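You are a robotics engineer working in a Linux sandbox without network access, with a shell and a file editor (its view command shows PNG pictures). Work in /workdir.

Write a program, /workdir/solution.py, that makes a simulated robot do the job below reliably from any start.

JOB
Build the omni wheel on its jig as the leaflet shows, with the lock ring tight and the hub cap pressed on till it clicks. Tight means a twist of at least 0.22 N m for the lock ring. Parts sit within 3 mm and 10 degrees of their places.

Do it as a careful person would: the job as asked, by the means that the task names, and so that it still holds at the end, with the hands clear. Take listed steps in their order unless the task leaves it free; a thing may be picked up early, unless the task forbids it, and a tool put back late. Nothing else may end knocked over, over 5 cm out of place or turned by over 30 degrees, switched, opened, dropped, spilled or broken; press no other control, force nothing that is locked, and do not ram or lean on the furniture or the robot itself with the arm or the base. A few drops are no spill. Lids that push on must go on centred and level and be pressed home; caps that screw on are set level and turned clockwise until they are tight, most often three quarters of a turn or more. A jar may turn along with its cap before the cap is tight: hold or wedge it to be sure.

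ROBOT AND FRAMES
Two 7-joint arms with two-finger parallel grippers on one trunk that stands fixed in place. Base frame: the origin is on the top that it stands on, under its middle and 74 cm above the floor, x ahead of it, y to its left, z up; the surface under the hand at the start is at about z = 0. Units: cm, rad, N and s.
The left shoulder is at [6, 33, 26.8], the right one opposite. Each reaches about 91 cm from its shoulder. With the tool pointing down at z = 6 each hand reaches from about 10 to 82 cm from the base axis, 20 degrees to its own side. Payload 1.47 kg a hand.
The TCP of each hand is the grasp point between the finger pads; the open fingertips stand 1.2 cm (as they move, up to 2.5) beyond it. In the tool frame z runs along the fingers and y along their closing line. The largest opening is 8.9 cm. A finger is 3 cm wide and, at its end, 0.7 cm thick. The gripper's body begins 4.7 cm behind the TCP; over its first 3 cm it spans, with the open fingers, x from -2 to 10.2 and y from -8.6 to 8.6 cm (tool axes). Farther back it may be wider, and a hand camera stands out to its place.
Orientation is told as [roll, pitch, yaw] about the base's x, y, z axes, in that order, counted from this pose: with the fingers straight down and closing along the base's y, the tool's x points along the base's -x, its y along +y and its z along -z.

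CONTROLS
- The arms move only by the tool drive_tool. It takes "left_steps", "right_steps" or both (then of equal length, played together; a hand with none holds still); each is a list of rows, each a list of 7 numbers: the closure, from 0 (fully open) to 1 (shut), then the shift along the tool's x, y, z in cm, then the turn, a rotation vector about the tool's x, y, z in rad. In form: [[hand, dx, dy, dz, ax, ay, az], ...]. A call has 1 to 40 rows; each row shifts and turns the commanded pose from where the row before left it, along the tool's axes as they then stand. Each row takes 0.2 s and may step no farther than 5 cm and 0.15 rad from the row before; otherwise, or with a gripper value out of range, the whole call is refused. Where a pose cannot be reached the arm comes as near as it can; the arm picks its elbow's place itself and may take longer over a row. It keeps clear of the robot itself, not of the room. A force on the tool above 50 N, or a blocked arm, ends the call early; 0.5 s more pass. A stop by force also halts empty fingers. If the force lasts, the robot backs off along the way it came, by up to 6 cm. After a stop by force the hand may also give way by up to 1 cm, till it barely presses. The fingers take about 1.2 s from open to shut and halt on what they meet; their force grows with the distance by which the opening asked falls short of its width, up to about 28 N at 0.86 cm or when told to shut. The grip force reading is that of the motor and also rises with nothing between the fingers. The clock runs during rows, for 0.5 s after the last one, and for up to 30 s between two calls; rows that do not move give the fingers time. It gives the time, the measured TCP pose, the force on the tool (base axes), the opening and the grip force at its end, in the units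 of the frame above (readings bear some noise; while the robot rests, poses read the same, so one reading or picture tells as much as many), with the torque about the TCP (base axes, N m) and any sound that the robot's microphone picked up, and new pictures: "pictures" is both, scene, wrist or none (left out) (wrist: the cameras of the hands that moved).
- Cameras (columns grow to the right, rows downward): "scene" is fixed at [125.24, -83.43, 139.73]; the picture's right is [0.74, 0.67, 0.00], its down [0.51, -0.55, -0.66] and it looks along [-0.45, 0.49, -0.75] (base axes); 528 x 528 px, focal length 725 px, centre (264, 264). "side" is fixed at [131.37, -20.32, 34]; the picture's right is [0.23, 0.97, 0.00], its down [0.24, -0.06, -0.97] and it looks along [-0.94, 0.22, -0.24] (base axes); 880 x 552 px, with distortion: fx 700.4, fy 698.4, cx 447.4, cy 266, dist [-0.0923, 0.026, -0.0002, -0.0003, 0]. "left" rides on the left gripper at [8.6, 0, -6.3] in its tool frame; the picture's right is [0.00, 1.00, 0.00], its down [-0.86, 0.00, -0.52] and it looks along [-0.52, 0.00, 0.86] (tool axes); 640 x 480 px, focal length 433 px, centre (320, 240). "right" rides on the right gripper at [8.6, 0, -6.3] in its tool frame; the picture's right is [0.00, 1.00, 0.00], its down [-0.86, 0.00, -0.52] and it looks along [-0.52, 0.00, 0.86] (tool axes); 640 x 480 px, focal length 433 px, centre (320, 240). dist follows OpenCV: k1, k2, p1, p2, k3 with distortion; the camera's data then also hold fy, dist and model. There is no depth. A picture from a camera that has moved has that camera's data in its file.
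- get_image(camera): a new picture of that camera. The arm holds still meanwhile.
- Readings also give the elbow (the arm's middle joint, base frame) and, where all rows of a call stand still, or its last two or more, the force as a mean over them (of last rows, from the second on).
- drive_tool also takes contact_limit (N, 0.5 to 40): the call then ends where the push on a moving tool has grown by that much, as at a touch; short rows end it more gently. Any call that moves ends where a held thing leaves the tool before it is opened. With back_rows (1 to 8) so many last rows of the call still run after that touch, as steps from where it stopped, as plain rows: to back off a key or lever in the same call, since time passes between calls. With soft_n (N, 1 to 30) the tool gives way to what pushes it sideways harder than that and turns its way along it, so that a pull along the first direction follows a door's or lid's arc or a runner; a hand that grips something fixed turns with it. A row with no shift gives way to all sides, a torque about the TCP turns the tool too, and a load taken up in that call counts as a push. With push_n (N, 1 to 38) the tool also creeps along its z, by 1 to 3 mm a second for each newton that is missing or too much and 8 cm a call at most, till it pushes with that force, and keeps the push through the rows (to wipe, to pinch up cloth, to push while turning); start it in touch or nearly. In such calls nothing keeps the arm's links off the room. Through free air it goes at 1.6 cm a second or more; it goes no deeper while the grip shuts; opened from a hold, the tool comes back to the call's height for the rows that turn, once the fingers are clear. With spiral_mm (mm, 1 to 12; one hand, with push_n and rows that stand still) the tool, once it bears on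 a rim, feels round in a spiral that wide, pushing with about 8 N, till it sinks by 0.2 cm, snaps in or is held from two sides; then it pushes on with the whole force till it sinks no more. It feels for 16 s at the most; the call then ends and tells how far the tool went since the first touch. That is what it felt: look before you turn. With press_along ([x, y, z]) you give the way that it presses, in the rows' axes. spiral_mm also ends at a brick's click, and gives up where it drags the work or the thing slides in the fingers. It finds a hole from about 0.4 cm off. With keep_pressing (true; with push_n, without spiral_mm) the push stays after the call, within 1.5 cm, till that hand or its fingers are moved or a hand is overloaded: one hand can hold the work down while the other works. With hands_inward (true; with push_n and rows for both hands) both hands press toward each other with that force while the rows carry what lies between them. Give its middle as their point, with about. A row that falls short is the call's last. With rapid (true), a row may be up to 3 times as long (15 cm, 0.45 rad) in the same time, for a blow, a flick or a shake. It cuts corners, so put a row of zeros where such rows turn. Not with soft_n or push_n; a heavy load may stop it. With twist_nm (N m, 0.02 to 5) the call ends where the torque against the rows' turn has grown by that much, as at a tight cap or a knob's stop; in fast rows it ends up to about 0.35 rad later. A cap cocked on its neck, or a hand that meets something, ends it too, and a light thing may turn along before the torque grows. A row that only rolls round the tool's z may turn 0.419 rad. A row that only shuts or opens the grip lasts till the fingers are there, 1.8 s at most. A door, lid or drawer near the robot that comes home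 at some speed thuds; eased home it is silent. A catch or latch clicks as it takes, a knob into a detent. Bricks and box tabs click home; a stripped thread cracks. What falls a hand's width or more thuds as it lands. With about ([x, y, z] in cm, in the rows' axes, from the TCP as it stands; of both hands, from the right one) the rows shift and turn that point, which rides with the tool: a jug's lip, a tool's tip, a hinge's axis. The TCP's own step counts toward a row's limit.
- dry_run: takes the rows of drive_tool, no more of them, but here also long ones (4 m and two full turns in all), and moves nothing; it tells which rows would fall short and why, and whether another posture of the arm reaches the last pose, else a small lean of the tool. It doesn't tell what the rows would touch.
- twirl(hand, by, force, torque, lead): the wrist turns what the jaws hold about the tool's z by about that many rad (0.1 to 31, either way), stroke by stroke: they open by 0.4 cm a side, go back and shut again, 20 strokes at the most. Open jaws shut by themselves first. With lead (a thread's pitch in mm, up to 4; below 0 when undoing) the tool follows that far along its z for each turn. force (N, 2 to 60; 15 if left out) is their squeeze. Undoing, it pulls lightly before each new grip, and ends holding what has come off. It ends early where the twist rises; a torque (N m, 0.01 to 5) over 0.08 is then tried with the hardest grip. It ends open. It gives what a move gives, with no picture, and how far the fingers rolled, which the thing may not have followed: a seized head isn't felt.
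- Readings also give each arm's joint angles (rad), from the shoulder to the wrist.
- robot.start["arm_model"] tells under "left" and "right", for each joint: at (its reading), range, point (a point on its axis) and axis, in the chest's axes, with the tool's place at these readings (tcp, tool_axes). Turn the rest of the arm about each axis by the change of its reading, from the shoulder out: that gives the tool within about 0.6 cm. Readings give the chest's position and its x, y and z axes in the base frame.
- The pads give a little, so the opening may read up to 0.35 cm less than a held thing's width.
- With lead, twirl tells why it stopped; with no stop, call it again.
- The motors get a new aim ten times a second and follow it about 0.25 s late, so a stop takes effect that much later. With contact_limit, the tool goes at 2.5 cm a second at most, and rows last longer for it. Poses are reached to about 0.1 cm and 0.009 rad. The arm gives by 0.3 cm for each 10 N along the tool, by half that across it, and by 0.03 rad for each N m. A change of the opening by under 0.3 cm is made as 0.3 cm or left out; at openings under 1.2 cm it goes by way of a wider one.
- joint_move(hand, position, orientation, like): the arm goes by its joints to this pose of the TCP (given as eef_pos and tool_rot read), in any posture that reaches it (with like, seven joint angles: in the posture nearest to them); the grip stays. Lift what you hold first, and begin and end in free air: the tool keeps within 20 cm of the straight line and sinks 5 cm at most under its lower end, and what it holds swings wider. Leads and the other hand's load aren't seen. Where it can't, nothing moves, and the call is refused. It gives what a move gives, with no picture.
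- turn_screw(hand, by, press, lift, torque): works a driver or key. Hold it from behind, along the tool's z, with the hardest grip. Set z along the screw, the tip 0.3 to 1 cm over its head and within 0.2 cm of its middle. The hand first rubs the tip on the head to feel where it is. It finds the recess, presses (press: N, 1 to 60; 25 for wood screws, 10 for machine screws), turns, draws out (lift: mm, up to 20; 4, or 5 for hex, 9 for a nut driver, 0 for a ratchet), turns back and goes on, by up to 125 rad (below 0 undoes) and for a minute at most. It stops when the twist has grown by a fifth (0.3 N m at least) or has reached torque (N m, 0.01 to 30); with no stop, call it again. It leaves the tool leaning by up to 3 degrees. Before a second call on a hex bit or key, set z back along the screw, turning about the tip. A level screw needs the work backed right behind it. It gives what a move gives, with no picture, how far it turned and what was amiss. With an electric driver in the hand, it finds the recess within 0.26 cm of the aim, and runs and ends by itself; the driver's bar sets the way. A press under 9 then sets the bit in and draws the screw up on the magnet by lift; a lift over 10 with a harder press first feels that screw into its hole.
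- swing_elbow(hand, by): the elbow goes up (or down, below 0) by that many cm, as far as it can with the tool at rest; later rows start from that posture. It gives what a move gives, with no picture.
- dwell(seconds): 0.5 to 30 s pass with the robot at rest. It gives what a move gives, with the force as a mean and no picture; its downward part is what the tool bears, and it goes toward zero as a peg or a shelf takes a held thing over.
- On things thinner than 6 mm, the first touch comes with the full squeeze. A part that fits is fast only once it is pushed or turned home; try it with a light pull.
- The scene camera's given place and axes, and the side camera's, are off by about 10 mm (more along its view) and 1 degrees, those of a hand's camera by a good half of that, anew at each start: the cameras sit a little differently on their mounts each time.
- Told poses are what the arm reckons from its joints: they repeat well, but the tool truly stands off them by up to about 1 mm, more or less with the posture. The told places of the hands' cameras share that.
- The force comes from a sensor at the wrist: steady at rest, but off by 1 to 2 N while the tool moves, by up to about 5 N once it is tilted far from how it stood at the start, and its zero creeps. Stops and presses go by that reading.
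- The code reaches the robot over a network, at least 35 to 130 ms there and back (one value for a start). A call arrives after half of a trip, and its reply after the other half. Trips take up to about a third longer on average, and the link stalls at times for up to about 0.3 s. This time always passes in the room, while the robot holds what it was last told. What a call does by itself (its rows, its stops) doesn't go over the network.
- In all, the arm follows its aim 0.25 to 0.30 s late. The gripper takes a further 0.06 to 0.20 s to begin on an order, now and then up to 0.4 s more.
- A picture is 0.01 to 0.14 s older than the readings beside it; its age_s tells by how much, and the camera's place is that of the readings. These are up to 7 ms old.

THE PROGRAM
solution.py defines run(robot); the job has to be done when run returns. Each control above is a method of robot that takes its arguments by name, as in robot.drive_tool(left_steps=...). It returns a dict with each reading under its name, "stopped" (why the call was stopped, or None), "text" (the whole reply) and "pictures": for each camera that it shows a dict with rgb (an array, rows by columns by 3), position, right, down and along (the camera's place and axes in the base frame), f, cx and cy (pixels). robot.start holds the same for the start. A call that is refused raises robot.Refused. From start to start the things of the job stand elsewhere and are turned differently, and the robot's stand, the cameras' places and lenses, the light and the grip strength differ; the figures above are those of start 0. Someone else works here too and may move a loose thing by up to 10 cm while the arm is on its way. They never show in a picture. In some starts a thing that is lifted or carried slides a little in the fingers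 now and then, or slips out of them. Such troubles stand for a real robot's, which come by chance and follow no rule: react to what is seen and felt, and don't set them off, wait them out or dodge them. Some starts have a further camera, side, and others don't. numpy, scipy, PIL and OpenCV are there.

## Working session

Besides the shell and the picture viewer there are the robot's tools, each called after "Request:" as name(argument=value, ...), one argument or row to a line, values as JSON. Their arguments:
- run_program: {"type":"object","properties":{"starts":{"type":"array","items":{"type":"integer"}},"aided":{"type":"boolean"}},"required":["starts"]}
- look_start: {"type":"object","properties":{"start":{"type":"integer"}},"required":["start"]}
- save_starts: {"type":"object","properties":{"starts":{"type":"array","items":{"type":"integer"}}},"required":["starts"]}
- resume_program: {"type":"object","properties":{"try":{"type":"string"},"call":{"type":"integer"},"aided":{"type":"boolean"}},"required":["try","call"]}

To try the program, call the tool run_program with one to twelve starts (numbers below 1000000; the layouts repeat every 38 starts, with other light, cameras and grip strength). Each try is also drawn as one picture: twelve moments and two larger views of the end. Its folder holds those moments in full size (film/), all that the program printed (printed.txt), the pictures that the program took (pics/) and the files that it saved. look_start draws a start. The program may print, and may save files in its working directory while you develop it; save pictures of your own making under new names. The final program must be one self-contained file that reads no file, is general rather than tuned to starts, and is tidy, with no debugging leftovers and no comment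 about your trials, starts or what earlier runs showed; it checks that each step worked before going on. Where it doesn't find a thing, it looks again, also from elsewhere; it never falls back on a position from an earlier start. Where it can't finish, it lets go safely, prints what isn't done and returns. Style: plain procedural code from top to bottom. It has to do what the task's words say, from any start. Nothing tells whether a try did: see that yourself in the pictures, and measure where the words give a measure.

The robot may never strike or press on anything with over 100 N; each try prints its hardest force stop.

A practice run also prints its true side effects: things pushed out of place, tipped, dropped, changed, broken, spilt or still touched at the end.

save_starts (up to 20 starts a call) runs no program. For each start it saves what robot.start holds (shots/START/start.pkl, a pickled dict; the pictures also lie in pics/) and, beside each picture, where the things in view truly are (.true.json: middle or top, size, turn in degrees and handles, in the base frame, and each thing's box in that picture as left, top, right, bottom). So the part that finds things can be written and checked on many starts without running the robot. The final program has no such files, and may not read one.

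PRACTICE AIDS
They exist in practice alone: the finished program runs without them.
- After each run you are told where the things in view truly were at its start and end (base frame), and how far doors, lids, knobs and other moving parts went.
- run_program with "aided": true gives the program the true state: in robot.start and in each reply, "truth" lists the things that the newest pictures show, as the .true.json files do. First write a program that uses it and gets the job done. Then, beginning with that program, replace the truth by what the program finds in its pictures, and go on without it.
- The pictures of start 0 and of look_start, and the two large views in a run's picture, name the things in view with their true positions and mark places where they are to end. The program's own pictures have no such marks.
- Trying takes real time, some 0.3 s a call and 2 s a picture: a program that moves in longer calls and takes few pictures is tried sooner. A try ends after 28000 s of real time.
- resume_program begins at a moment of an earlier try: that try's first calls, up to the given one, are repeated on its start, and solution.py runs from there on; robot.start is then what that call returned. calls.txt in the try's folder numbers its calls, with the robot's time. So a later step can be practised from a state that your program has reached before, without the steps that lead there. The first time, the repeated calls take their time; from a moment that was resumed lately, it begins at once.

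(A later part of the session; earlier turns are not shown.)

```bash
cd /workdir && sed -n 1,420p src/g_*.py
```

```text
# ---------------------------------------------------------------- handling parts

PARTS = {"hub": 1, "grooved plate": 1, "roller": 6, "cover plate": 1, "lock ring": 1, "hub cap": 1}
# width in the fingers, opening round it, height of the fingertips over the part's origin, turn of the tool on it
GRIP = {"hub": (2.8, 5.4, 1.6, np.pi / 6), "grooved plate": (6.8, 8.2, 0.15, np.pi / 2),
        "roller": (2.67, 4.0, -0.3, 0.0), "cover plate": (4.28, 6.0, 0.55, 0.0),
        "lock ring": (4.55, 6.2, 0.25, 0.0), "hub cap": (2.76, 4.5, 0.4, 0.0)}
PLATE_BY_RIM = (4.8, 6.2, 0.3, np.pi / 2)  # leaning fingers reach the rim round the plate's hole with their corners
BY_SPOKE = (2.7, 4.6)  # the fingers close behind the head of a plate's spoke
# width and height of the band by which a part is gripped after a fall
ROUND = {"hub": (4.38, 0.6), "lock ring": (4.55, 0.56), "hub cap": (2.76, 0.56)}
# the greatest lean of the fingers with which a part can be built in
DIRECT = {"hub": 0.35, "grooved plate": 0.0, "roller": 0.45, "cover plate": 0.25, "lock ring": 0.0, "hub cap": 0.25}
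# heights of the part's origin where it first meets the wheel and where it comes to stand, and what it is aimed by
SEAT = {"hub": (JIG_POST, JIG_SEAT, "jig"), "grooved plate": (8.1, 3.7, "hub"),
        "roller": (5.3, 4.3, "grooved plate"), "cover plate": (8.1, 4.6, "grooved plate"),
        "lock ring": (8.1, 6.9, "cover plate"), "hub cap": (8.1, 8.0, "lock ring")}
HOME = {"lock ring": 6.0, "hub cap": 7.4}  # heights once screwed down or pressed on
STRUCK = {"grooved plate": "hub", "roller": "roller", "cover plate": "roller"}  # what a falling part may knock loose
PITCH = 0.15
TWIST = 0.35  # N m, safely above the 0.22 that counts as tight
ROLLER_DROP = 0.7  # the spokes keep the fingers from going lower
CANT = 0.22
HOVER = 9.0


def grip_of(kind, tilt):
    return PLATE_BY_RIM if kind == "grooved plate" and tilt else GRIP[kind]


def holds(kind, tilt):
    """Poses of the tool, in the part's frame, that grip it with the fingers leaning by this much."""
    width, _, tips, first = grip_of(kind, tilt)
    corner = 1.5 * np.sign(tilt)
    middling = np.clip(0.45 / np.tan(2 * abs(tilt) + 1e-6), -0.3, 1.2)  # keeps the line of contact well inside the pads
    lean = shift(x=-np.sign(tilt) * middling) @ leaning(tilt) @ shift(x=corner, z=-tip_reach(width))
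    step = SIXTH if kind == "cover plate" else PERIOD[kind] or np.pi / 6
    return [shift(z=tips, yaw=first + yaw) @ DOWN @ lean for yaw in np.arange(0, 2 * np.pi - 0.01, step)]


def spoke_holds(tilt):
    """Holds behind the head of a spoke, by which a plate that lies out of reach is drawn nearer."""
    corner = DOWN @ leaning(tilt) @ shift(x=1.5, z=-tip_reach(BY_SPOKE[0]))
    return [shift(yaw=(k + 0.5) * SIXTH) @ shift(x=5.5, z=0.12) @ corner for k in range(6)]


def upright_lean(load):
    """The lean of the tool at which a load so held stands upright."""
    return np.arctan2(load[0, 2], -load[2, 2])


def righting_holds(kind, pose):
    """Holds on a round part in any attitude; the closing line is level, so that leaning the tool turns it upright."""
    width, height = ROUND[kind]
    centre, axis = apply(pose, (0, 0, height)), pose[:3, 2]
    room = centre[2] - lowest(kind, pose) - 0.12
    deep = np.clip(room - 0.3, 0.3, 0.6)
    for yaw in COMPASS if abs(axis[2]) > 0.97 else np.arctan2(axis[1], axis[0]) + np.array([0, np.pi]):
        for lean in (0.0, 0.25, -0.25, 0.5, -0.5, 0.75, 1.05):
            overhang = (room - deep * np.cos(lean)) / max(abs(np.sin(lean)), 0.01)
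            pads = shift(x=np.sign(lean) * np.clip(1.5 - overhang, -0.3, 1.25), z=deep - tip_reach(width))
            hold = np.linalg.inv(pose) @ shift(*centre, yaw) @ DOWN @ leaning(lean) @ pads
            needed = upright_lean(np.linalg.inv(hold))
            left = abs(needed - np.clip(needed, -0.5, 1.05))
            yield 8 * max(left - 0.45, 0) + 6 * (left > 1.7) + 2 * abs(lean), (width, width + 1.7), [hold], False


def shifting_holds(kind, pose):
    """Holds that are only good for moving a round part to where there is more room.

    One on its side is taken by its two ends, one that lies flat under the wheel's rim with the edges of the pads.
    """
    middle, outward = middle_of(kind), out_from_under(pose[:3, 3])
    if abs(pose[2, 2]) < 0.5:
        length = 2 * middle[2]
        across = frame(rotation=spin(2, -np.pi / 2) @ spin(0, np.pi / 2)) @ shift(z=0.35 - tip_reach(length))
        for lean in (0.0, 0.3, -0.3, 0.6, -0.6):
            hold = shift(*middle, np.arctan2(pose[2, 1], pose[2, 0]) + lean) @ across
            yield 30 + 4 * abs(lean), (length, length + 1.7), [hold, hold @ shift(yaw=np.pi)], False
    elif outward is not None:
        width = ROUND[kind][0]
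        tips = shift(*apply(pose, middle), outward) @ shift(x=1.1, z=-0.3)
        hold = np.linalg.inv(pose) @ tips @ DOWN @ shift(z=-tip_reach(width))
        yield -9, (width, width + 1.7), [hold, hold @ shift(yaw=np.pi)], False


def grips(kind, pose):
    """The ways to take a part, the best first: (cost, width and opening, holds, whether it can be built in so held)."""
    if kind in ROUND and not resting(kind, pose) and (kind != "hub" or pose[2, 2] < 0.9):
        return sorted([*righting_holds(kind, pose), *shifting_holds(kind, pose)], key=lambda grip: grip[0])
    tilts = (0.0, 0.1, -0.1, 0.2, -0.2, 0.3, -0.3, 0.4, -0.4, 0.5, -0.5, 0.6, -0.6, 0.75, -0.75, 0.9, 1.05)
    most = DIRECT[kind] if resting(kind, pose) else -1.0
    ways = [(8 * abs(tilt), grip_of(kind, tilt)[:2], holds(kind, tilt), abs(tilt) <= most)
            for tilt in tilts if kind != "grooved plate" or not 0 < abs(tilt) < 0.45]
    if "plate" in kind and resting(kind, pose):
        ways += [(16 + 4 * tilt, BY_SPOKE, spoke_holds(tilt), False) for tilt in (0.45, 0.6, 0.75, 0.9, 1.05)]
    return ways


def seats(kind, cant=0.0):
    """The poses at which the part may be let go on the wheel; a roller and the hand may be canted toward the hub."""
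    _, height, under = SEAT[kind]
    base = BUILT[under][1]
    if kind == "roller":
        weight = np.exp(1j * SIXTH * np.arange(6))  # the loose plate tips if its load is more lopsided than one roller
        lopsided = np.abs(weight + sum(weight[k] for k in range(6) if ("roller", k) in BUILT))
        empty = [k for k in range(6) if ("roller", k) not in BUILT]
        empty = [k for k in empty if lopsided[k] < 1.1] or empty
        return [bay(k) @ frame((0, 0, ROLLER_DROP + 2.2 * cant), spin(0, -cant) @ spin(2, turn))
                for k in empty for turn in (0, np.pi)]
    return [shift(*base[:2, 3], height, heading(base) + yaw)
            for yaw in np.arange(0, 2 * np.pi - 0.01, PERIOD[kind] or np.pi / 12)]


def bay(k):
    plate = BUILT["grooved plate"][1]
    return shift(*plate[:2, 3], SEAT["roller"][1], heading(plate) + k * SIXTH) @ shift(x=ROLLER_ORBIT, yaw=np.pi / 2)


def way_down(hand, kind, hold, targets, height, ignore):
    """The easiest of these targets to bring a part down to from this far above: (cost, postures, target)."""
    extra = hand_balls(GRIP[kind][0] + 1.0, (kind, np.linalg.inv(hold)))
    ways = [[lift(target, z) @ target @ hold for z in (height, height / 2, 0)] for target in targets]
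    options = [(*posture(hand, way, extra, ignore, -0.5), target) for way, target in zip(ways, targets)]
    return min(options, key=lambda option: option[0])


def way_to_seat(hand, kind, hold):
    height = SEAT[kind][0] + (6 if kind in ("hub", "roller") else 4) - seats(kind)[0][2, 3]
    cost, postures, seat = way_down(hand, kind, hold, seats(kind), height, obstacles("built"))
    if postures is None and kind == "roller":
        cost, postures, seat = way_down(hand, kind, hold, seats(kind, CANT), height, obstacles("built"))
        cost += 3.5
    return cost, postures, seat


def approach(kind, pose, hold):
    """The tool's way to a grip: from above, then along the part's axis or, to a fallen round one, along the fingers."""
    fallen, step = kind in ROUND and not resting(kind, pose), HOVER / 2
    back = pose @ hold @ shift(z=-step) if fallen else pose @ shift(z=step) @ hold
    return shift(z=max(step, HOVER + (pose @ hold - back)[2, 3])) @ back, back, pose @ hold


def plan_grip(kind, pose, variety):
    """The best way to take the part: (hand, hold, width and opening, postures, whether it can be built in so held).

    With variety, ways that cost up to so much more get their chance too.
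    """
    furnish(kind, pose)
    passes = [[], obstacles("loose")]
    if not resting(kind, pose):
        under, low = ([name for name in obstacles("built") if ROOM[name][-1, 3] < level]
                      for level in (lowest(kind, pose) + 0.5, apply(pose, middle_of(kind))[2]))
        most = low + [name for name in obstacles("built") if name[1] != "hub"]
        passes = [under] + [some + obstacles("loose") for some in (under, low, most)]
    best = (np.inf, None)
    for ignore in passes:
        for price, jaws, options, buildable in grips(kind, pose):
            for hand in NOW["ready"] if price < best[0] else ():
                reached = [(*posture(hand, approach(kind, pose, hold), hand_balls(jaws[1]), ignore, -0.6), hold)
                           for hold in options]
                cost, postures, hold = min(reached, key=lambda option: option[0] + DICE.uniform(0, variety))
                if postures is not None:
                    onward = min(way_to_seat(hand, kind, hold)[0], 9) if buildable else 9 * resting(kind, pose)
                    cost += price + onward + DICE.uniform(0, variety) + (hand != NOW["busy"]) + NOW[hand]["setbacks"]
                    best = min(best, (cost, (hand, hold, jaws, postures, onward < 9)), key=lambda option: option[0])
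        if best[1]:
            NOW["busy"] = best[1][0]
            return best[1]
    raise Trouble("no hand reaches it")


def take(kind, guess, variety):
    """Looks at the part, grips it and lifts it, or only draws it nearer.

    Gives the hand and whether it can go straight on to the wheel.
    """
    hand, _, (_, wide), postures, _ = plan_grip(kind, guess, variety)
    travel(hand, postures, wide)
    first = look(hand)
    note(first)
    pose = locate(first, kind, guess)
    if pose is None:
        raise Trouble("it is not where it seemed to be")
    hand, hold, (width, wide), postures, direct = plan_grip(kind, pose, variety)
    travel(hand, postures, wide)
    glide(hand, shift(z=4.5) @ pose @ hold)
    second = look(hand)
    screens = hiding()
    pose, _ = fit_round([first, second], kind, pose, freedom(kind, 1.0, 1.0, 0.0, 0.2), screens, (14, 9, 5, 3, 2.5))
    for level in np.array([0.0, BOARD_TOP]) + ROLLER_R * (kind == "roller"):
        if abs(pose[2, 3] - level) < 0.4:
            pose = shift(z=level - pose[2, 3]) @ pose
    pose, share = fit([second], kind, pose, freedom(kind, 1.0, 0.0, 0.0, 0.2), screens, WIDE)
    if share < SURE[kind]:
        note(second)
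        SEEN[kind].append((2.0, guess))
        raise Trouble("it has been moved")
    goal = pose @ hold
    glide(hand, shift(z=4.5) @ goal)
    if glide(hand, goal, contact_limit=5) and tool(hand)[2, 3] > goal[2, 3] + 0.3:
        raise Trouble("the fingers met something")
    set_jaws(hand, width - 1.3)
    if (width, wide) == BY_SPOKE:
        draw_nearer(hand, kind, pose)
        return hand, False
    shot = look(hand)
    pose, share = fit([shot], kind, pose, freedom(kind, 0.5, 0.0, 0.0, 0.1), screens, WIDE)
    if abs(opening(hand) - width) > 0.35 or share < 0.8 * SURE[kind]:
        raise Trouble("the grip is not right")
    forget(kind, pose)
    NOW[hand]["load"] = (kind, np.linalg.inv(tool(hand)) @ pose)
    NOW[hand]["gripped"] = (NOW[hand]["load"][1], *seen_in_hand(hand, shot))
    NOW["origin"] = pose
    rise(hand, HOVER)
    return hand, direct


def draw_nearer(hand, kind, pose):
    """Drags a plate along the table by the head of a spoke, behind which the fingers have closed."""
    forget(kind, pose)
    NOW[hand]["load"] = (kind, np.linalg.inv(tool(hand)) @ pose)
    glide(hand, shift(*apply(shift(yaw=heading(tool(hand) @ DOWN)), (7, 0, 0))) @ tool(hand), contact_limit=6)
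    remember(kind, let_go(hand, HOVER))


def seen_in_hand(hand, shot, enough=0.0):
    """The load's pose in the tool's frame as the picture shows it, and how well it shows.

    It is looked for further along the pads until enough of its outline shows.
    """
    kind, load = NOW[hand]["load"]
    slack = [0.5, 0.05, 0.5, 0.01, 0.2, 0.01]
    best = fit([shot], kind, tool(hand) @ load, slack, (), (5, 3, 2.5), about=tool(hand))
    for _ in range(60):
        if best[1] < enough:
            slid = tool(hand) @ nudge(DICE.uniform((-0.4, 0, -0.3, 0, -0.15, 0), (0.4, 0, 1.0, 0, 0.15, 0)))
            best = max(best, fit([shot], kind, slid @ load, slack, (), WIDE, about=slid), key=lambda item: item[1])
    return np.linalg.inv(tool(hand)) @ best[0], best[1]


def check_load(hand, shot):
    """Corrects the load's pose by what it has slid since it was gripped; gives the tool's pose in the part's frame.

    A picture tells little along the line of sight, so a change along it counts as a slide downward as far as it can.
    """
    kind, (load, before, usual) = NOW[hand]["load"][0], NOW[hand]["gripped"]
    after, share = seen_in_hand(hand, shot, 0.8 * usual)
    if share < 0.62 * usual:
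        raise Trouble("it has shifted in the fingers")
    change = between(before, after)
    sight = apply(np.linalg.inv(before), EYE[:3, 3])
    sight /= np.linalg.norm(sight)
    change[:3] -= sight * np.clip(change[:2] @ sight[:2] / (sight[:2] @ sight[:2]), -0.35, 0.35)
    change[3:] *= np.linalg.norm(change[3:]) > (0.12 if kind in ("roller", "hub cap") else 0.05)
    NOW[hand]["load"] = (kind, load @ nudge(change))
    return np.linalg.inv(load @ nudge(change))


def load_at(hand):
    return tool(hand) @ NOW[hand]["load"][1]


def let_go(hand, height):
    kind, pose = NOW[hand]["load"][0], load_at(hand)
    set_jaws(hand, opening(hand) + (0.75 if kind == "roller" else 1.1))
    NOW[hand]["load"] = None
    glide(hand, lift(pose, height) @ NOW[hand]["aim"])
    return pose


def put_down(hand):
    """Lowers the held part till it stands and lets go of it."""
    kind = NOW[hand]["load"][0]
    for height, pace, force in ((1.5, 0.5, 4), (-0.4, 0.2, 3)):
        if glide(hand, shift(z=height - lowest(kind, load_at(hand))) @ tool(hand), pace=pace, contact_limit=force):
            break
    remember(kind, let_go(hand, 0.15))
    if opening(hand) > 7:  # a finger wedges between the grooved plate's spokes, and a small lean frees it
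        upright, tips = NOW[hand]["aim"], shift(z=tip_reach(opening(hand)))
        glide(hand, upright @ tips @ leaning(0.15) @ np.linalg.inv(tips))
        glide(hand, upright)
    glide(hand, lift(SEEN[kind][-1][1], HOVER) @ NOW[hand]["aim"])


def free_spots(kind, here):
    """Free spots between things that are known to stand on the table, the handiest first."""
    furnish(sure=0.7)
    jig = BUILT["jig"][1]
    marks = [NOW["origin"], jig, shift(14, -33), shift(14, 33)]
    marks += [pose for seen in SEEN.values() for score, pose in seen if score > 1.8]
    spots = DICE.dirichlet(np.full(len(marks), 1.5 / len(marks)), 600) @ np.array([mark[:3, 3] for mark in marks])
    spots[:, 2] = 0.5
    gaps = [gap_to(faces, spots[:, None], 0) - 4 * (name in ("leaflet", *HANDS)) for name, faces in ROOM.items()]
    spare = np.min(gaps + [np.linalg.norm(spots, axis=1) - 12], 0) - radius_of(kind)
    cost = cdist(spots, [jig[:3, 3], here[:3, 3]]) @ (1, 0.3) + 8 * np.maximum(4 - spare, 0)
    furnish()
    chosen = []
    for i in np.argsort(cost):
        if spare[i] > 0.8 and all(np.linalg.norm(spots[i, :2] - other) > 2.5 for other in chosen):
            chosen.append(spots[i, :2])
    return chosen[:40]


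def set_aside(hand):
    """Stands the held part, as nearly upright as may be, on a free spot from which a hand can bring it to the wheel."""
    kind, load = NOW[hand]["load"]
    hold, plain = np.linalg.inv(load), holds(kind, 0.0)[0]
    lean = upright_lean(load) if abs(load[1, 2]) < 0.9 else 0.0  # held by its ends, it stays on its side
    if abs(lean - np.clip(lean, -0.5, 1.05)) > 1.8:  # it can't even be stood on its edge, so it is laid down flat
        lean = wrap(lean + np.pi)
    spots = free_spots(kind, load_at(hand))
    builders = [other for other in NOW["ready"] if way_to_seat(other, kind, plain)[0] < 7]
    for lean in dict.fromkeys(np.clip(lean, [-0.75, -0.5, -0.3], [1.05, 0.85, 0.6])):
        rest = DOWN @ leaning(lean) @ load
        rest[:3, 3] = 0
        fingers = apply(rest @ hold, np.vstack(finger_shapes(opening(hand))))
        rest[2, 3] = -min(lowest(kind, rest), fingers[:, 2].min())
        for x, y in spots:
            targets = [shift(x, y, 0, yaw) @ rest for yaw in COMPASS]
            cost, postures, target = way_down(hand, kind, hold, targets, HOVER, ())
            uprights = [shift(x, y, ROLLER_R * (kind == "roller"), heading(target) + yaw) for yaw in (0, np.pi)]
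            onward = (way_down(other, kind, plain, uprights, HOVER, ())[0] for other in builders)
            if cost < 3 + 3 * abs(lean) and any(price < 3.5 for price in onward):
                travel(hand, postures)
                glide(hand, shift(z=3.8) @ target @ hold)
                return put_down(hand)
    raise Trouble("there is no free spot for it")


def retrieve(kind, guess, variety):
    """Finds a part that has fallen or lies askew and, unless it stands well on the table, stands it there."""
    pose = examine(kind, guess)
    forget(kind, pose)
    remember(kind, pose)
    if resting(kind, pose):
        return
    hand, hold, (width, wide), postures, _ = plan_grip(kind, pose, variety)
    ROOM["loose", kind] = prism(pose, corners_of(kind))
    travel(hand, postures, wide)
    if not glide(hand, tool_at(hand, postures[1]), contact_limit=5):
        glide(hand, pose @ hold, pace=0.25, contact_limit=4)
    if np.linalg.norm(between(tool(hand), pose @ hold)[:3]) > 1.5:
        raise Trouble("the fingers met something")
    set_jaws(hand, width - 1.3)
    if abs(opening(hand) - width) > 0.4:
        raise Trouble("the grip is not right")
    forget(kind, pose)
    NOW[hand]["load"] = (kind, np.linalg.inv(tool(hand)) @ pose)
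    hold, axis = np.linalg.inv(NOW[hand]["load"][1]), BUILT["hub" if "hub" in BUILT else "jig"][1]
    outward = out_from_under(pose[:3, 3])
    if apart(pose, axis) < 1.2 and pose[2, 2] > 0.7 and kind != "roller":  # cocked, it would draw the hub up with it
        glide(hand, shift(*axis[:2, 3], pose[2, 3] + 0.4, heading(pose)) @ hold, contact_limit=8)
    elif "plate" in kind and pose[2, 2] < 0.7:
        glide(hand, pose @ shift(z=1.5) @ hold, contact_limit=8)
    elif outward is not None:
        glide(hand, shift(*apply(shift(yaw=outward), (9.5 - apart(pose, axis), 0, 0.3))) @ tool(hand), contact_limit=8)
    if glide(hand, shift(z=HOVER + 1) @ tool(hand), contact_limit=12):
        remember(kind, let_go(hand, 3))
        raise Trouble("it is caught on something")
    set_aside(hand)


# ---------------------------------------------------------------- building

def remeasure(shots, name, extra=()):
    """Measures a part on the jig anew; the hub and the plates have some play and may have turned."""
    kind, pose = BUILT[name]
    screens, slack = hiding(name) + list(extra), freedom(kind, 0.3, 0.0, 0.0, 0.1)
    best = (0.6 * SURE[kind], pose)
    for turn in (0.0, 0.06, -0.06, 0.12, -0.12) if PERIOD[kind] == SIXTH else (0.0,):
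        found, share = fit(shots, kind, pose @ shift(yaw=turn), slack, screens, (7, 4, 3, 2.5))
        if share > best[0] and apart(found, pose) < 0.35:
            best = (share + 0.05, found)
    BUILT[name] = (kind, best[1])
    for k in range(6):
        if ("roller", k) in BUILT:
            BUILT["roller", k] = ("roller", bay(k))


def go_over_seat(hand, kind, hold):
    furnish()
    _, postures, seat = way_to_seat(hand, kind, hold)
    if postures is None:
        raise Blocked("the hand can't reach the seat")
    travel(hand, postures)
    return seat


def bring(hand):
    """Carries the held part to its seat and lowers it till it stands. Gives the seat."""
    kind, load = NOW[hand]["load"]
    mouth, height, under = SEAT[kind]
    seat = go_over_seat(hand, kind, np.linalg.inv(load))
    for _ in range(3):
        shot = look(hand)
        hold = check_load(hand, shot)
        remeasure([shot], under, pieces(kind, load_at(hand), 1.05))
        seat = min(seats(kind) + seats(kind, CANT), key=lambda other: np.linalg.norm(between(seat, other)))
        above = shift(z=mouth + 0.7 - seat[2, 3]) @ seat
        glide(hand, above @ hold, contact_limit=8)
        hold = check_load(hand, look(hand))
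        glide(hand, above @ hold, contact_limit=8)
        if kind == "roller":
            glide(hand, seat @ hold, pace=0.3, contact_limit=4)
        else:
            glide(hand, shift(z=-0.4) @ seat @ hold, pace=0.25, contact_limit=4)
            if load_at(hand)[2, 3] > height + (0.2 if kind == "lock ring" else 0.45):
                press(hand, 6, spiral_mm=4)
        if kind == "lock ring" and load_at(hand)[2, 3] < height - 0.3:
            NOW[hand]["load"] = (kind, turned_over(kind, NOW[hand]["load"][1]))
            raise Trouble("the thread doesn't take it this way up")
        if load_at(hand)[2, 3] < seat[2, 3] + (0.2 if kind == "roller" else 0.45):
            return seat
        rise(hand, mouth + 4 - load_at(hand)[2, 3])
    raise Trouble("it doesn't go on")
```

```bash
cd /workdir && sed -n 421,640p src/g_*.py
```

```text
def press(hand, force, **options):
    down = tool(hand)[:3, :3].T @ [0, 0, -1]
    drive(hand, [[NOW[hand]["closure"]] + [0.0] * 6] * 6, push_n=force, press_along=down.tolist(), **options)


def judge(shots, name, kind, seat):
    """Where the pictures show the part near its seat (None if they don't), and whether it is home."""
    slack = freedom(kind, 0.5, 0.5, 0.1 * (kind != "hub cap"), 0.1)  # the cap is too round to show a lean
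    pose, share = fit(shots, kind, seat, slack, hiding(name), (12, 7, 4, 3, 2.5))
    if share < 0.6 * SURE[kind]:
        return None, False
    off = between(seat, pose)
    return pose, np.linalg.norm(off[:2]) < 0.35 and off[2] + 1.5 * np.linalg.norm(off[3:5]) < 0.3 and abs(off[5]) < 0.2


def inspect(kind):
    """Looks over the wheel from three sides and notes which parts of this kind are home, and which lie askew on it."""
    _, height, under = SEAT[kind]
    height = HOME.get(kind, height)
    shots = views_round((*BUILT[under][1][:2, 3], height + 1), 20)
    if kind == "roller":
        remeasure(shots, under)
    base = BUILT[under][1]
    on_axis = shift(*base[:2, 3], height, heading(base))
    spots = {(kind, k): bay(k) for k in range(6)} if kind == "roller" else {kind: on_axis}
    for name, seat in spots.items():
        pose, home = judge(shots, name, kind, seat)
        was_home = BUILT.pop(name, None)
        if home:
            BUILT[name] = (kind, seat if kind == "roller" else shift(*pose[:2, 3], height, heading(pose)))
        elif was_home or pose is not None:
            remember(kind, seat)


def screw_on(hand, seat):
    """Runs the lock ring down in long strokes and tightens it; tells whether it came tight."""
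    width, hold = GRIP["lock ring"][0], holds("lock ring", 0.0)[0]
    set_jaws(hand, width + 1.2)
    if not NOW[hand]["load"]:
        seat = go_over_seat(hand, "lock ring", hold)
        glide(hand, seat @ hold)
    NOW[hand]["load"] = None
    rolls = np.linspace(-2.8, 2.8, 15)
    sweep = np.c_[np.tile(joints(hand)[:6], (len(rolls), 1)), SIDE[hand] * rolls]
    make_room(hand, sweep)
    barred = rolls[leeway(hand, sweep, hand_balls(width + 1.2), obstacles("built")) < 0.3]
    first = barred[barred < roll(hand)].max(initial=-3.2) + 0.4
    last = barred[barred > roll(hand)].min(initial=3.2) - 0.4

    def roll_to(angle, **options):
        turn = angle - roll(hand)
        steps = int(abs(turn) / 0.4) + 1
        rows = [[NOW[hand]["closure"], 0, 0, 0, 0, 0, turn / steps] for _ in range(steps)]
        lead = PITCH * turn / (2 * np.pi) if options else 0.0
        rows.insert(steps // 2, [NOW[hand]["closure"], 0, 0, lead, 0, 0, 0])
        NOW[hand]["aim"] = NOW[hand]["aim"] @ shift(z=lead, yaw=turn)
        return drive(hand, rows, **options)

    def new_grip(angle):
        set_jaws(hand, width + 1.2)
        roll_to(angle)
        glide(hand, shift(*seat[:2, 3], HOME["lock ring"] + 0.15, heading(NOW[hand]["aim"] @ DOWN)) @ hold)

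    left = 2 * np.pi * ((seat[2, 3] - HOME["lock ring"]) / PITCH - 0.6)
    while left > 0.1 and last - first > 1:
        new_grip(first)
        set_jaws(hand, width - 1.3)
        if roll_to(min(last, first + left), twist_nm=0.2):
            break
        left -= last - first
    for _ in range(8):
        new_grip((first + last) / 2)
        stopped = order("twirl", hand=hand, by=6.3, force=20, torque=TWIST, lead=10 * PITCH)
        if "rose to the torque" in str(stopped):
            break
    set_jaws(hand, width + 1.6)
    rise(hand, 6)
    return "rose to the torque" in str(stopped)


def tighten(hand, seat):
    """Screws the lock ring on and gives its pose. It isn't pulled at, for the whole wheel might come with it.

    Only a ring that spins freely on the cover plate is given up as loose: it lies the wrong way up.
    """
    for _ in range(3):
        try:
            tight = screw_on(hand, seat)
            inspect("lock ring")
            if count("lock ring"):
                return BUILT["lock ring"][1] if tight else turned_over(*BUILT.pop("lock ring"))
        except Trouble as trouble:
            print(f"lock ring: {trouble}")
            recover()
    raise Trouble("the lock ring doesn't come tight on its seat")


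def press_on(hand, seat):
    """Presses the hub cap home, in the fingers first and then, if it hasn't clicked, with their tips."""
    for force in (10, 16):
        if "snap" not in NOW["heard"]:
            press(hand, force)
    let_go(hand, 6)
    if "snap" not in NOW["heard"]:
        set_jaws(hand, 0.0)
        tips = shift(*seat[:2, 3], seat[2, 3] + CAP_HIGH + tip_reach(0.0), heading(tool(hand) @ DOWN)) @ DOWN
        glide(hand, shift(z=1.0) @ tips)
        glide(hand, shift(z=-1.0) @ tips, pace=0.25, contact_limit=4)
        press(hand, 30)
        rise(hand, 6)
    if "snap" in NOW["heard"]:
        BUILT["hub cap"] = ("hub cap", shift(*seat[:2, 3], HOME["hub cap"]))


def build_in(hand):
    """Puts the held part on its seat and gives the seat. The lock ring stays in the fingers, to be screwed on."""
    kind, NOW["heard"] = NOW[hand]["load"][0], ""
    seat = bring(hand)
    if kind == "hub cap":
        press_on(hand, seat)
    elif kind != "lock ring":
        let_go(hand, 6)
    return seat


def recover():
    """Leaves both hands empty and above the things on the table."""
    for hand in HANDS:
        for step in (set_aside, put_down):
            if NOW[hand]["load"] and opening(hand) > OPEN * (1 - NOW[hand]["closure"]) + 0.6:
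                with contextlib.suppress(Trouble):
                    rise(hand, max(0.1, 10 - load_at(hand)[2, 3]))
                    step(hand)
        if NOW[hand]["load"]:
            remember(NOW[hand]["load"][0], frame((*load_at(hand)[:2, 3], ASKEW), load_at(hand)[:3, :3]))
            NOW[hand]["load"] = None
            set_jaws(hand, opening(hand) + 1)
            order("dwell", seconds=2)
        if tool(hand)[2, 3] < 11:
            with contextlib.suppress(Trouble):
                set_jaws(hand, min(OPEN, opening(hand) + 1))
                rise(hand, 13 - tool(hand)[2, 3])


def count(kind):
    return sum(other == kind for other, _ in BUILT.values())


def due():
    """The kinds of part that are still to go on, in their order."""
    return [kind for kind, number in PARTS.items() if count(kind) < number]


def mount(kind):
    """Fetches one part of this kind and builds it in, trying again where a step fails."""
    before = count(kind)
    for hand in HANDS:
        NOW[hand]["setbacks"] = 0
    for attempt, guess in zip(range(24), places(kind)):
        direct, seat = False, None
        try:
            if resting(kind, guess):
                hand, direct = take(kind, guess, 0.3 * attempt)
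                if direct:
                    seat = build_in(hand)
                elif NOW[hand]["load"]:
                    set_aside(hand)
            else:
                retrieve(kind, guess, 0.3 * attempt)
                if kind in STRUCK:
                    inspect(STRUCK[kind])
        except Trouble as trouble:
            print(f"{kind}: {trouble}")
            if isinstance(trouble, Blocked):
                NOW[NOW["busy"]]["setbacks"] += 5
                SEEN[kind].append((1.0, guess))
            else:
                doubt(kind, guess)
            recover()
        if kind == "lock ring" and seat is not None:
            seat = tighten(hand, seat)
        elif kind != "lock ring" and direct and count(kind) == before:
            inspect(kind)
        if count(kind) > before:
            SEEN[kind] = [(score, pose) for score, pose in SEEN[kind] if kind == "roller" and resting(kind, pose)]
        elif seat is not None:
            print(f"{kind}: it isn't home")
            remember(kind, seat)
        if count(kind) > before or due()[0] != kind:
            return
    raise Trouble(f"the {kind} could not be put on")


def run(robot):
    try:
        survey(robot)
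        for _ in range(3 * sum(PARTS.values())):
            if due():
                mount(due()[0])
    except Trouble as trouble:
        print(f"Stopped: {trouble}.")
    recover()
    for hand in HANDS:
        if tool(hand)[2, 3] < 20:
            with contextlib.suppress(Trouble):
                rise(hand, 22 - tool(hand)[2, 3])
    print(f"Not put on: {', '.join(due())}." if due() else "The wheel is built.")
```

```bash
cd /workdir && cat x_res.py ed.py t45.py devrun.py; grep -n "out_from_under" src/*.py; tail -40 runs/064_start2123/log.txt
```

```text
def restore_from(run,n,robot):
    d=pickle.load(open(f'/workdir/runs/{run}/s{n:03d}.pkl','rb')); st=d['state']
    for k in('SEEN','BUILT','ROOM','MOUNT'): globals()[k].clear(); globals()[k].update(st[k])
    NOW.update(st['NOW']); NOW['robot']=robot; NOW['reading']=robot.start
    for h in HANDS: NOW[h]['aim']=tool(h)

def survey(robot): restore_from(*RES,robot)
def sub(f,a,b):
    f=f if '/' in f or f.endswith('.py') else [x for x in __import__('glob').glob('/workdir/src/*.py') if x.split('/')[-1][0]==f][0]
    s=open(f).read(); assert s.count(a)==1,(f,s.count(a),a); open(f,'w').write(s.replace(a,b))
def swap(f,name,new):
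    """replace a top-level function"""
    import re
    f=[x for x in __import__('glob').glob('/workdir/src/*.py') if x.split('/')[-1][0]==f][0]
    s=open(f).read(); m=re.search(r'^def '+name+r'\(.*?(?=^\S|\Z)',s[:],re.S|re.M)
    i=s.index('def '+name+'(') if s.startswith('def '+name+'(') else s.index('\ndef '+name+'(')+1
    m=re.compile(r'\n\n\n(?=\S)|\Z').search(s,i)
    t=s[m.start():]
    open(f,'w').write(s[:i]+new.strip('\n')+(t if t else '\n') if new.strip() else s[:i].rstrip('\n')+(t if t else '\n'))
from dev import *
import sys
from multiprocessing import Pool
d=load('064_start2123',12); restore(d)
for k in SEEN: SEEN[k]=[]
furnish()
def flat(pose,hold,far=8):
    g=pose@hold; w=g[:3,2]*[1,1,0]; n=np.linalg.norm(w)
    if n<.05: return None
    b=shift(*(-far*w/n+[0,0,.3]))@g
    return shift(z=HOVER)@b,b,shift(*(-far/2*w/n))@g,g
def along(pose,hold,far=9):
    g=pose@hold; b=g@shift(z=-far)
    return shift(z=max(3,HOVER+(g-b)[2,3]))@b,b,g@shift(z=-far/2),g
def test(a):
    kind,x,y=a; pose=shift(x,y,0,.25)
    if np.hypot(x,y)<4.6+radius_of(kind)*(.85 if 'plate' in kind else 1): return ' '
    for mark,f in (('.',lambda p,h:approach(kind,p,h)),('a',along),('f',flat)):
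        for price,jaws,options,_ in grips(kind,pose):
            for hand in (('left','right') if y>0 else ('right','left')):
                for hold in options:
                    w=f(pose,hold)
                    if w is not None and posture(hand,w,hand_balls(jaws[1]),(),-.6)[1] is not None: return mark
    return 'X'
if __name__=='__main__':
    with Pool(2) as P:
        for kind in sys.argv[1:]:
            xs=np.arange(-10,17,2); ys=np.arange(14,-1,-2)
            R=P.map(test,[(kind,x,y) for y in ys for x in xs],1)
            print(kind); print('   ',' '.join('%3d'%x for x in xs))
            for j,y in enumerate(ys): print('%3d'%y,' '.join('%3s'%c for c in R[j*len(xs):(j+1)*len(xs)]),flush=True)
import glob,pickle,json,sys,traceback,time as _time
for _f in sorted(glob.glob(globals().get('SRC','/workdir/src')+'/*.py')): exec(compile(open(_f).read(),_f,'exec'))
np.set_printoptions(precision=2,suppress=True,linewidth=170)
_JM=[]; _N=[0,0]; _T0=_time.time()
def V(p): return between(np.eye(4),p)
def P4(p): return '(%.2f %.2f %.2f y%.1f t%.1f)'%(*p[:3,3],np.degrees(heading(p)),np.degrees(np.arccos(np.clip(abs(p[2,2]),0,1))))
_LOG=open('log.txt','w')
def log(*a): _print(f'[{_N[1]} t={NOW["reading"]["clock"]:.0f} r={_time.time()-_T0:.0f}]',*a,flush=True,file=_LOG)
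_print=print
def print(*a,**k): _print(f'[{_N[1]}]',*a,**k); log('!!',*a)
_look=look; _order=order; _fit=fit
def look(name):
    s=_look(name); _N[0]+=1; s['n']=_N[0]
    d={k:v for k,v in s.items() if k not in('rgb','depth')}
    d['rgb']=cv2.imencode('.png',s['rgb'])[1]; d['hid']=cv2.imencode('.png',s['depth'])[1]
    d['reading']={k:v for k,v in NOW['reading'].items() if k!='pictures'}; d['mount']=MOUNT[s['name']].copy(); d['call']=_N[1]
    d['state']=dict(SEEN=SEEN,BUILT=BUILT,ROOM=ROOM,MOUNT=MOUNT,NOW={k:v for k,v in NOW.items() if k not in('robot','reading')})
    pickle.dump(d,open(f's{_N[0]:03d}.pkl','wb')); return s
def order(control,**a):
    _N[1]+=1
    if control=='joint_move':
        h=a['hand']; rec=dict(n=_N[1],hand=h,q0=joints(h),q1=np.array(a['like']),other=joints(OTHER[h]),w=opening(h),load=NOW[h]['load'],room=dict(ROOM),ok=True); _JM.append(rec)
    try: return _order(control,**a)
    except Trouble as e:
        if 'refused' in str(e):
            _N[1]-=1
            if control=='joint_move': rec['ok']=False; log('refused',h,rec['q0'],rec['q1'],rec['other'])
        raise
    finally:
        r=NOW['reading']
        if control!='get_image':
            t=[l for l in r['text'].split('chest axes')[-1].split('\n')[1:]+r['text'].split('right_elbow')[-1].split('chest position')[0].split('\n')[1:] if l and 'joints allow' not in l and 'stops so far' not in l]
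            h=a.get('hand') or ('left' if 'left_steps' in a else 'right')
            if t or 'push_n' in a: log('   ',control,{k:v for k,v in a.items() if k in('push_n','twist_nm','spiral_mm','contact_limit')},P4(tool(h)),'F',r[h+'_wrist_force'],'T',r[h+'_ft_torque'],' | '.join(t).replace('the force on the tool changed by as much as was asked','touch').split('; the commanded')[0][:200])
def truth(name): return [t for t in NOW['reading'].get('truth',[]) if t['name']=={'hub':'wheel hub'}.get(name,name)]
def fit(shots,kind,pose,slack,*a,**k):
    p,sh=_fit(shots,kind,pose,slack,*a,**k); T=truth(kind); o=''
    if T:
        t=min(T,key=lambda t:np.hypot(t['centre'][0]-p[0,3],t['centre'][1]-p[1,3])); z=t['centre'][2] if kind=='roller' else t['foot_top_z'][0]
        o='  err %.2f %.2f %.2f'%(p[0,3]-t['centre'][0],p[1,3]-t['centre'][1],p[2,3]-z)+(' yaw %.0f'%np.degrees(wrap(heading(p)-np.radians(t['yaw']),PERIOD[kind]/(1+(kind=='roller')))) if PERIOD[kind] else '')+(' tilt %s'%t['tilt'] if t['tilt'] not in(0,90) else '')
    if sys._getframe(1).f_code.co_name not in('polish','<genexpr>','seen_in_hand'): log('  fit',sys._getframe(1).f_code.co_name,kind,[s.get('n') for s in shots],P4(p),'%.2f'%sh,o,MOUNT[shots[0]['name']]*[1,1,1,57,57,57] if k.get('mount') else '')
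    return p,sh
def _wrap(name,show):
    f=globals()[name]
    def g(*a,**k):
        r=f(*a,**k); log(name,show(r,*a)); return r
    globals()[name]=g
_wrap('plan_grip',lambda r,kind,pose,*a:f'{kind} {P4(pose)} {r[0]} lean {upright_lean(np.linalg.inv(r[1])):.2f} direct {r[4]} q {r[3][-1]}')
def TR(kind,p):
    m=apply(p,middle_of(kind)); T=sorted(truth(kind),key=lambda t:np.linalg.norm(m-t['centre']))
    return f"mid {m} tilt {np.degrees(np.arccos(np.clip(p[2,2],-1,1))):.0f} truth {[(t['centre'],t['tilt']) for t in T[:1]]}"
_wrap('hunt',lambda r,s,v,k,*a:f'{k} {r[0]:.2f} {TR(k,r[1])}')
_wrap('polish',lambda r,s,k,*a:f'{k} {[x["n"] for x in s]} {r[1]:.2f} {TR(k,r[0])}')
_wrap('examine',lambda r,k,*a:f'{k} {TR(k,r)}')
_wrap('let_go',lambda r,h,*a:f'{P4(r)} up {r[2,2]:.2f} tool {P4(tool(h))}')
_wrap('fit_round',lambda r,s,k,*a:f'{k} {[x["n"] for x in s]} {P4(r[0])} {r[1]:.2f} {TR(k,r[0])} {[t["yaw"] for t in truth(k)][:1]}')
_wrap('seen_in_hand',lambda r,h,s,*a:f'{r[1]:.2f} {a}')
_wrap('fence',lambda r,p,d:f'{P4(p)} {d}')
_wrap('check_load',lambda r,h,s:f'{between(NOW[h]["gripped"][0],NOW[h]["load"][1])} w {opening(h)}')
_wrap('bring',lambda r,h:f'{P4(r)} part {P4(tool(h)@NOW[h]["load"][1])} q {joints(h)}')
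_wrap('mount',lambda r,k:f'=========== {k} done')
_wrap('judge',lambda r,s,n,k,seat:f'{n} {r[1]} {None if r[0] is None else between(seat,r[0])}')
_run=run
def run(robot):
    try: _run(robot)
    except Exception: traceback.print_exc(file=sys.stdout)
    log('end'); pickle.dump(_JM,open('jm.pkl','wb'))
src/f_find.py:127:def out_from_under(point):
src/f_find.py:137:    outward = out_from_under(point)
src/f_find.py:152:    return upright and np.abs(pose[2, 3] - levels).min() < 0.35 and out_from_under(pose[:3, 3]) is None
src/g_job.py:75:    middle, outward = middle_of(kind), out_from_under(pose[:3, 3])
src/g_job.py:353:    outward = out_from_under(pose[:3, 3])
[55 t=116 r=194]   fit fit_round hub [12, 13] (14.98 8.74 0.06 y-18.0 t0.0) 0.31   err 7.58 4.44 0.06 yaw 28 
[55 t=116 r=195]   fit fit_round hub [12, 13] (14.99 8.74 0.03 y8.3 t0.0) 0.37   err 7.59 4.44 0.03 yaw -6 
[55 t=116 r=195]   fit fit_round hub [12, 13] (14.99 8.74 0.03 y8.4 t0.0) 0.37   err 7.59 4.44 0.03 yaw -6 
[55 t=116 r=195]   fit fit_round hub [12, 13] (14.99 8.74 0.03 y8.4 t0.0) 0.37   err 7.59 4.44 0.03 yaw -6 
[55 t=116 r=195]   fit fit_round hub [12, 13] (14.99 8.74 0.03 y8.5 t0.0) 0.37   err 7.59 4.44 0.03 yaw -6 
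[55 t=116 r=195]   fit fit_round hub [12, 13] (14.99 8.74 0.04 y8.6 t0.0) 0.37   err 7.59 4.44 0.04 yaw -5 
[55 t=116 r=195] fit_round hub [12, 13] (14.99 8.74 0.03 y8.4 t0.0) 0.37 mid [14.99  8.74  2.83] tilt 0 truth [([7.4, 4.3, 2.8], 0)] [14.0]
[55 t=116 r=195]   fit take hub [13] (14.99 8.74 0.00 y8.4 t0.0) 0.00   err 7.59 4.44 0.00 yaw -6 
[55 t=116 r=196] !! hub: it has been moved
[67 t=132 r=213] hunt hub 0.67 mid [8.14 3.83 2.84] tilt 4 truth [([7.4, 4.3, 2.8], 0)]
[67 t=132 r=214] hunt hub 0.76 mid [8.52 3.94 1.63] tilt 119 truth [([7.4, 4.3, 2.8], 0)]
[67 t=132 r=220] polish hub [14, 15, 16] 0.81 mid [7.49 4.23 2.8 ] tilt 0 truth [([7.4, 4.3, 2.8], 0)]
[67 t=132 r=228] polish hub [14, 15, 16] 0.81 mid [7.49 4.23 2.8 ] tilt 0 truth [([7.4, 4.3, 2.8], 0)]
[77 t=160 r=254] hunt hub 0.56 mid [8.28 4.2  2.85] tilt 2 truth [([7.4, 4.3, 2.8], 0)]
[77 t=160 r=256] hunt hub 0.55 mid [8.26 4.06 2.89] tilt 5 truth [([7.4, 4.3, 2.8], 0)]
[77 t=160 r=261] polish hub [17, 18, 19] 0.79 mid [7.47 4.23 2.7 ] tilt 0 truth [([7.4, 4.3, 2.8], 0)]
[77 t=160 r=267] polish hub [17, 18, 19] 0.80 mid [7.47 4.23 2.69] tilt 1 truth [([7.4, 4.3, 2.8], 0)]
[77 t=160 r=267] examine hub mid [7.47 4.23 2.82] tilt 1 truth [([7.4, 4.3, 2.8], 0)]
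[77 t=160 r=275] !! hub: no hand reaches it
[79 t=160 r=292] !! hub: no hand reaches it
[79 t=160 r=293] !! hub: no hand reaches it
[88 t=197 r=312] hunt hub 0.40 mid [9.39 1.32 2.73] tilt 71 truth [([7.4, 4.3, 2.8], 0)]
[88 t=197 r=314] hunt hub 0.53 mid [8.94 1.89 1.37] tilt 108 truth [([7.4, 4.3, 2.8], 0)]
[88 t=197 r=318] polish hub [22, 23, 24] 0.42 mid [9.44 2.64 2.6 ] tilt 105 truth [([7.4, 4.3, 2.8], 0)]
[88 t=197 r=324] polish hub [22, 23, 24] 0.50 mid [8.01 2.52 3.79] tilt 103 truth [([7.4, 4.3, 2.8], 0)]
[97 t=224 r=348] hunt hub 0.44 mid [8.37 4.12 2.72] tilt 0 truth [([7.4, 4.3, 2.8], 0)]
[97 t=224 r=349] hunt hub 0.52 mid [8.5  3.41 2.38] tilt 141 truth [([7.4, 4.3, 2.8], 0)]
[97 t=224 r=354] polish hub [25, 26, 27] 0.74 mid [7.45 4.26 2.63] tilt 1 truth [([7.4, 4.3, 2.8], 0)]
[97 t=224 r=358] polish hub [25, 26, 27] 0.42 mid [8.18 3.3  2.21] tilt 146 truth [([7.4, 4.3, 2.8], 0)]
[97 t=224 r=358] examine hub mid [7.45 4.26 2.83] tilt 1 truth [([7.4, 4.3, 2.8], 0)]
[97 t=224 r=368] !! hub: no hand reaches it
[103 t=249 r=397] !! hub: no hand reaches it
[109 t=266 r=414] !! hub: no hand reaches it
[130 t=295 r=453] !! hub: no hand reaches it
[193 t=385 r=566] !! hub: no hand reaches it
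[193 t=385 r=567] !! hub: no hand reaches it
[193 t=385 r=568] !! hub: no hand reaches it
[221 t=427 r=631] !! Stopped: the hub could not be put on.
[221 t=427 r=631] !! Not put on: hub, grooved plate, roller, cover plate, lock ring, hub cap.
[221 t=427 r=631] end
```

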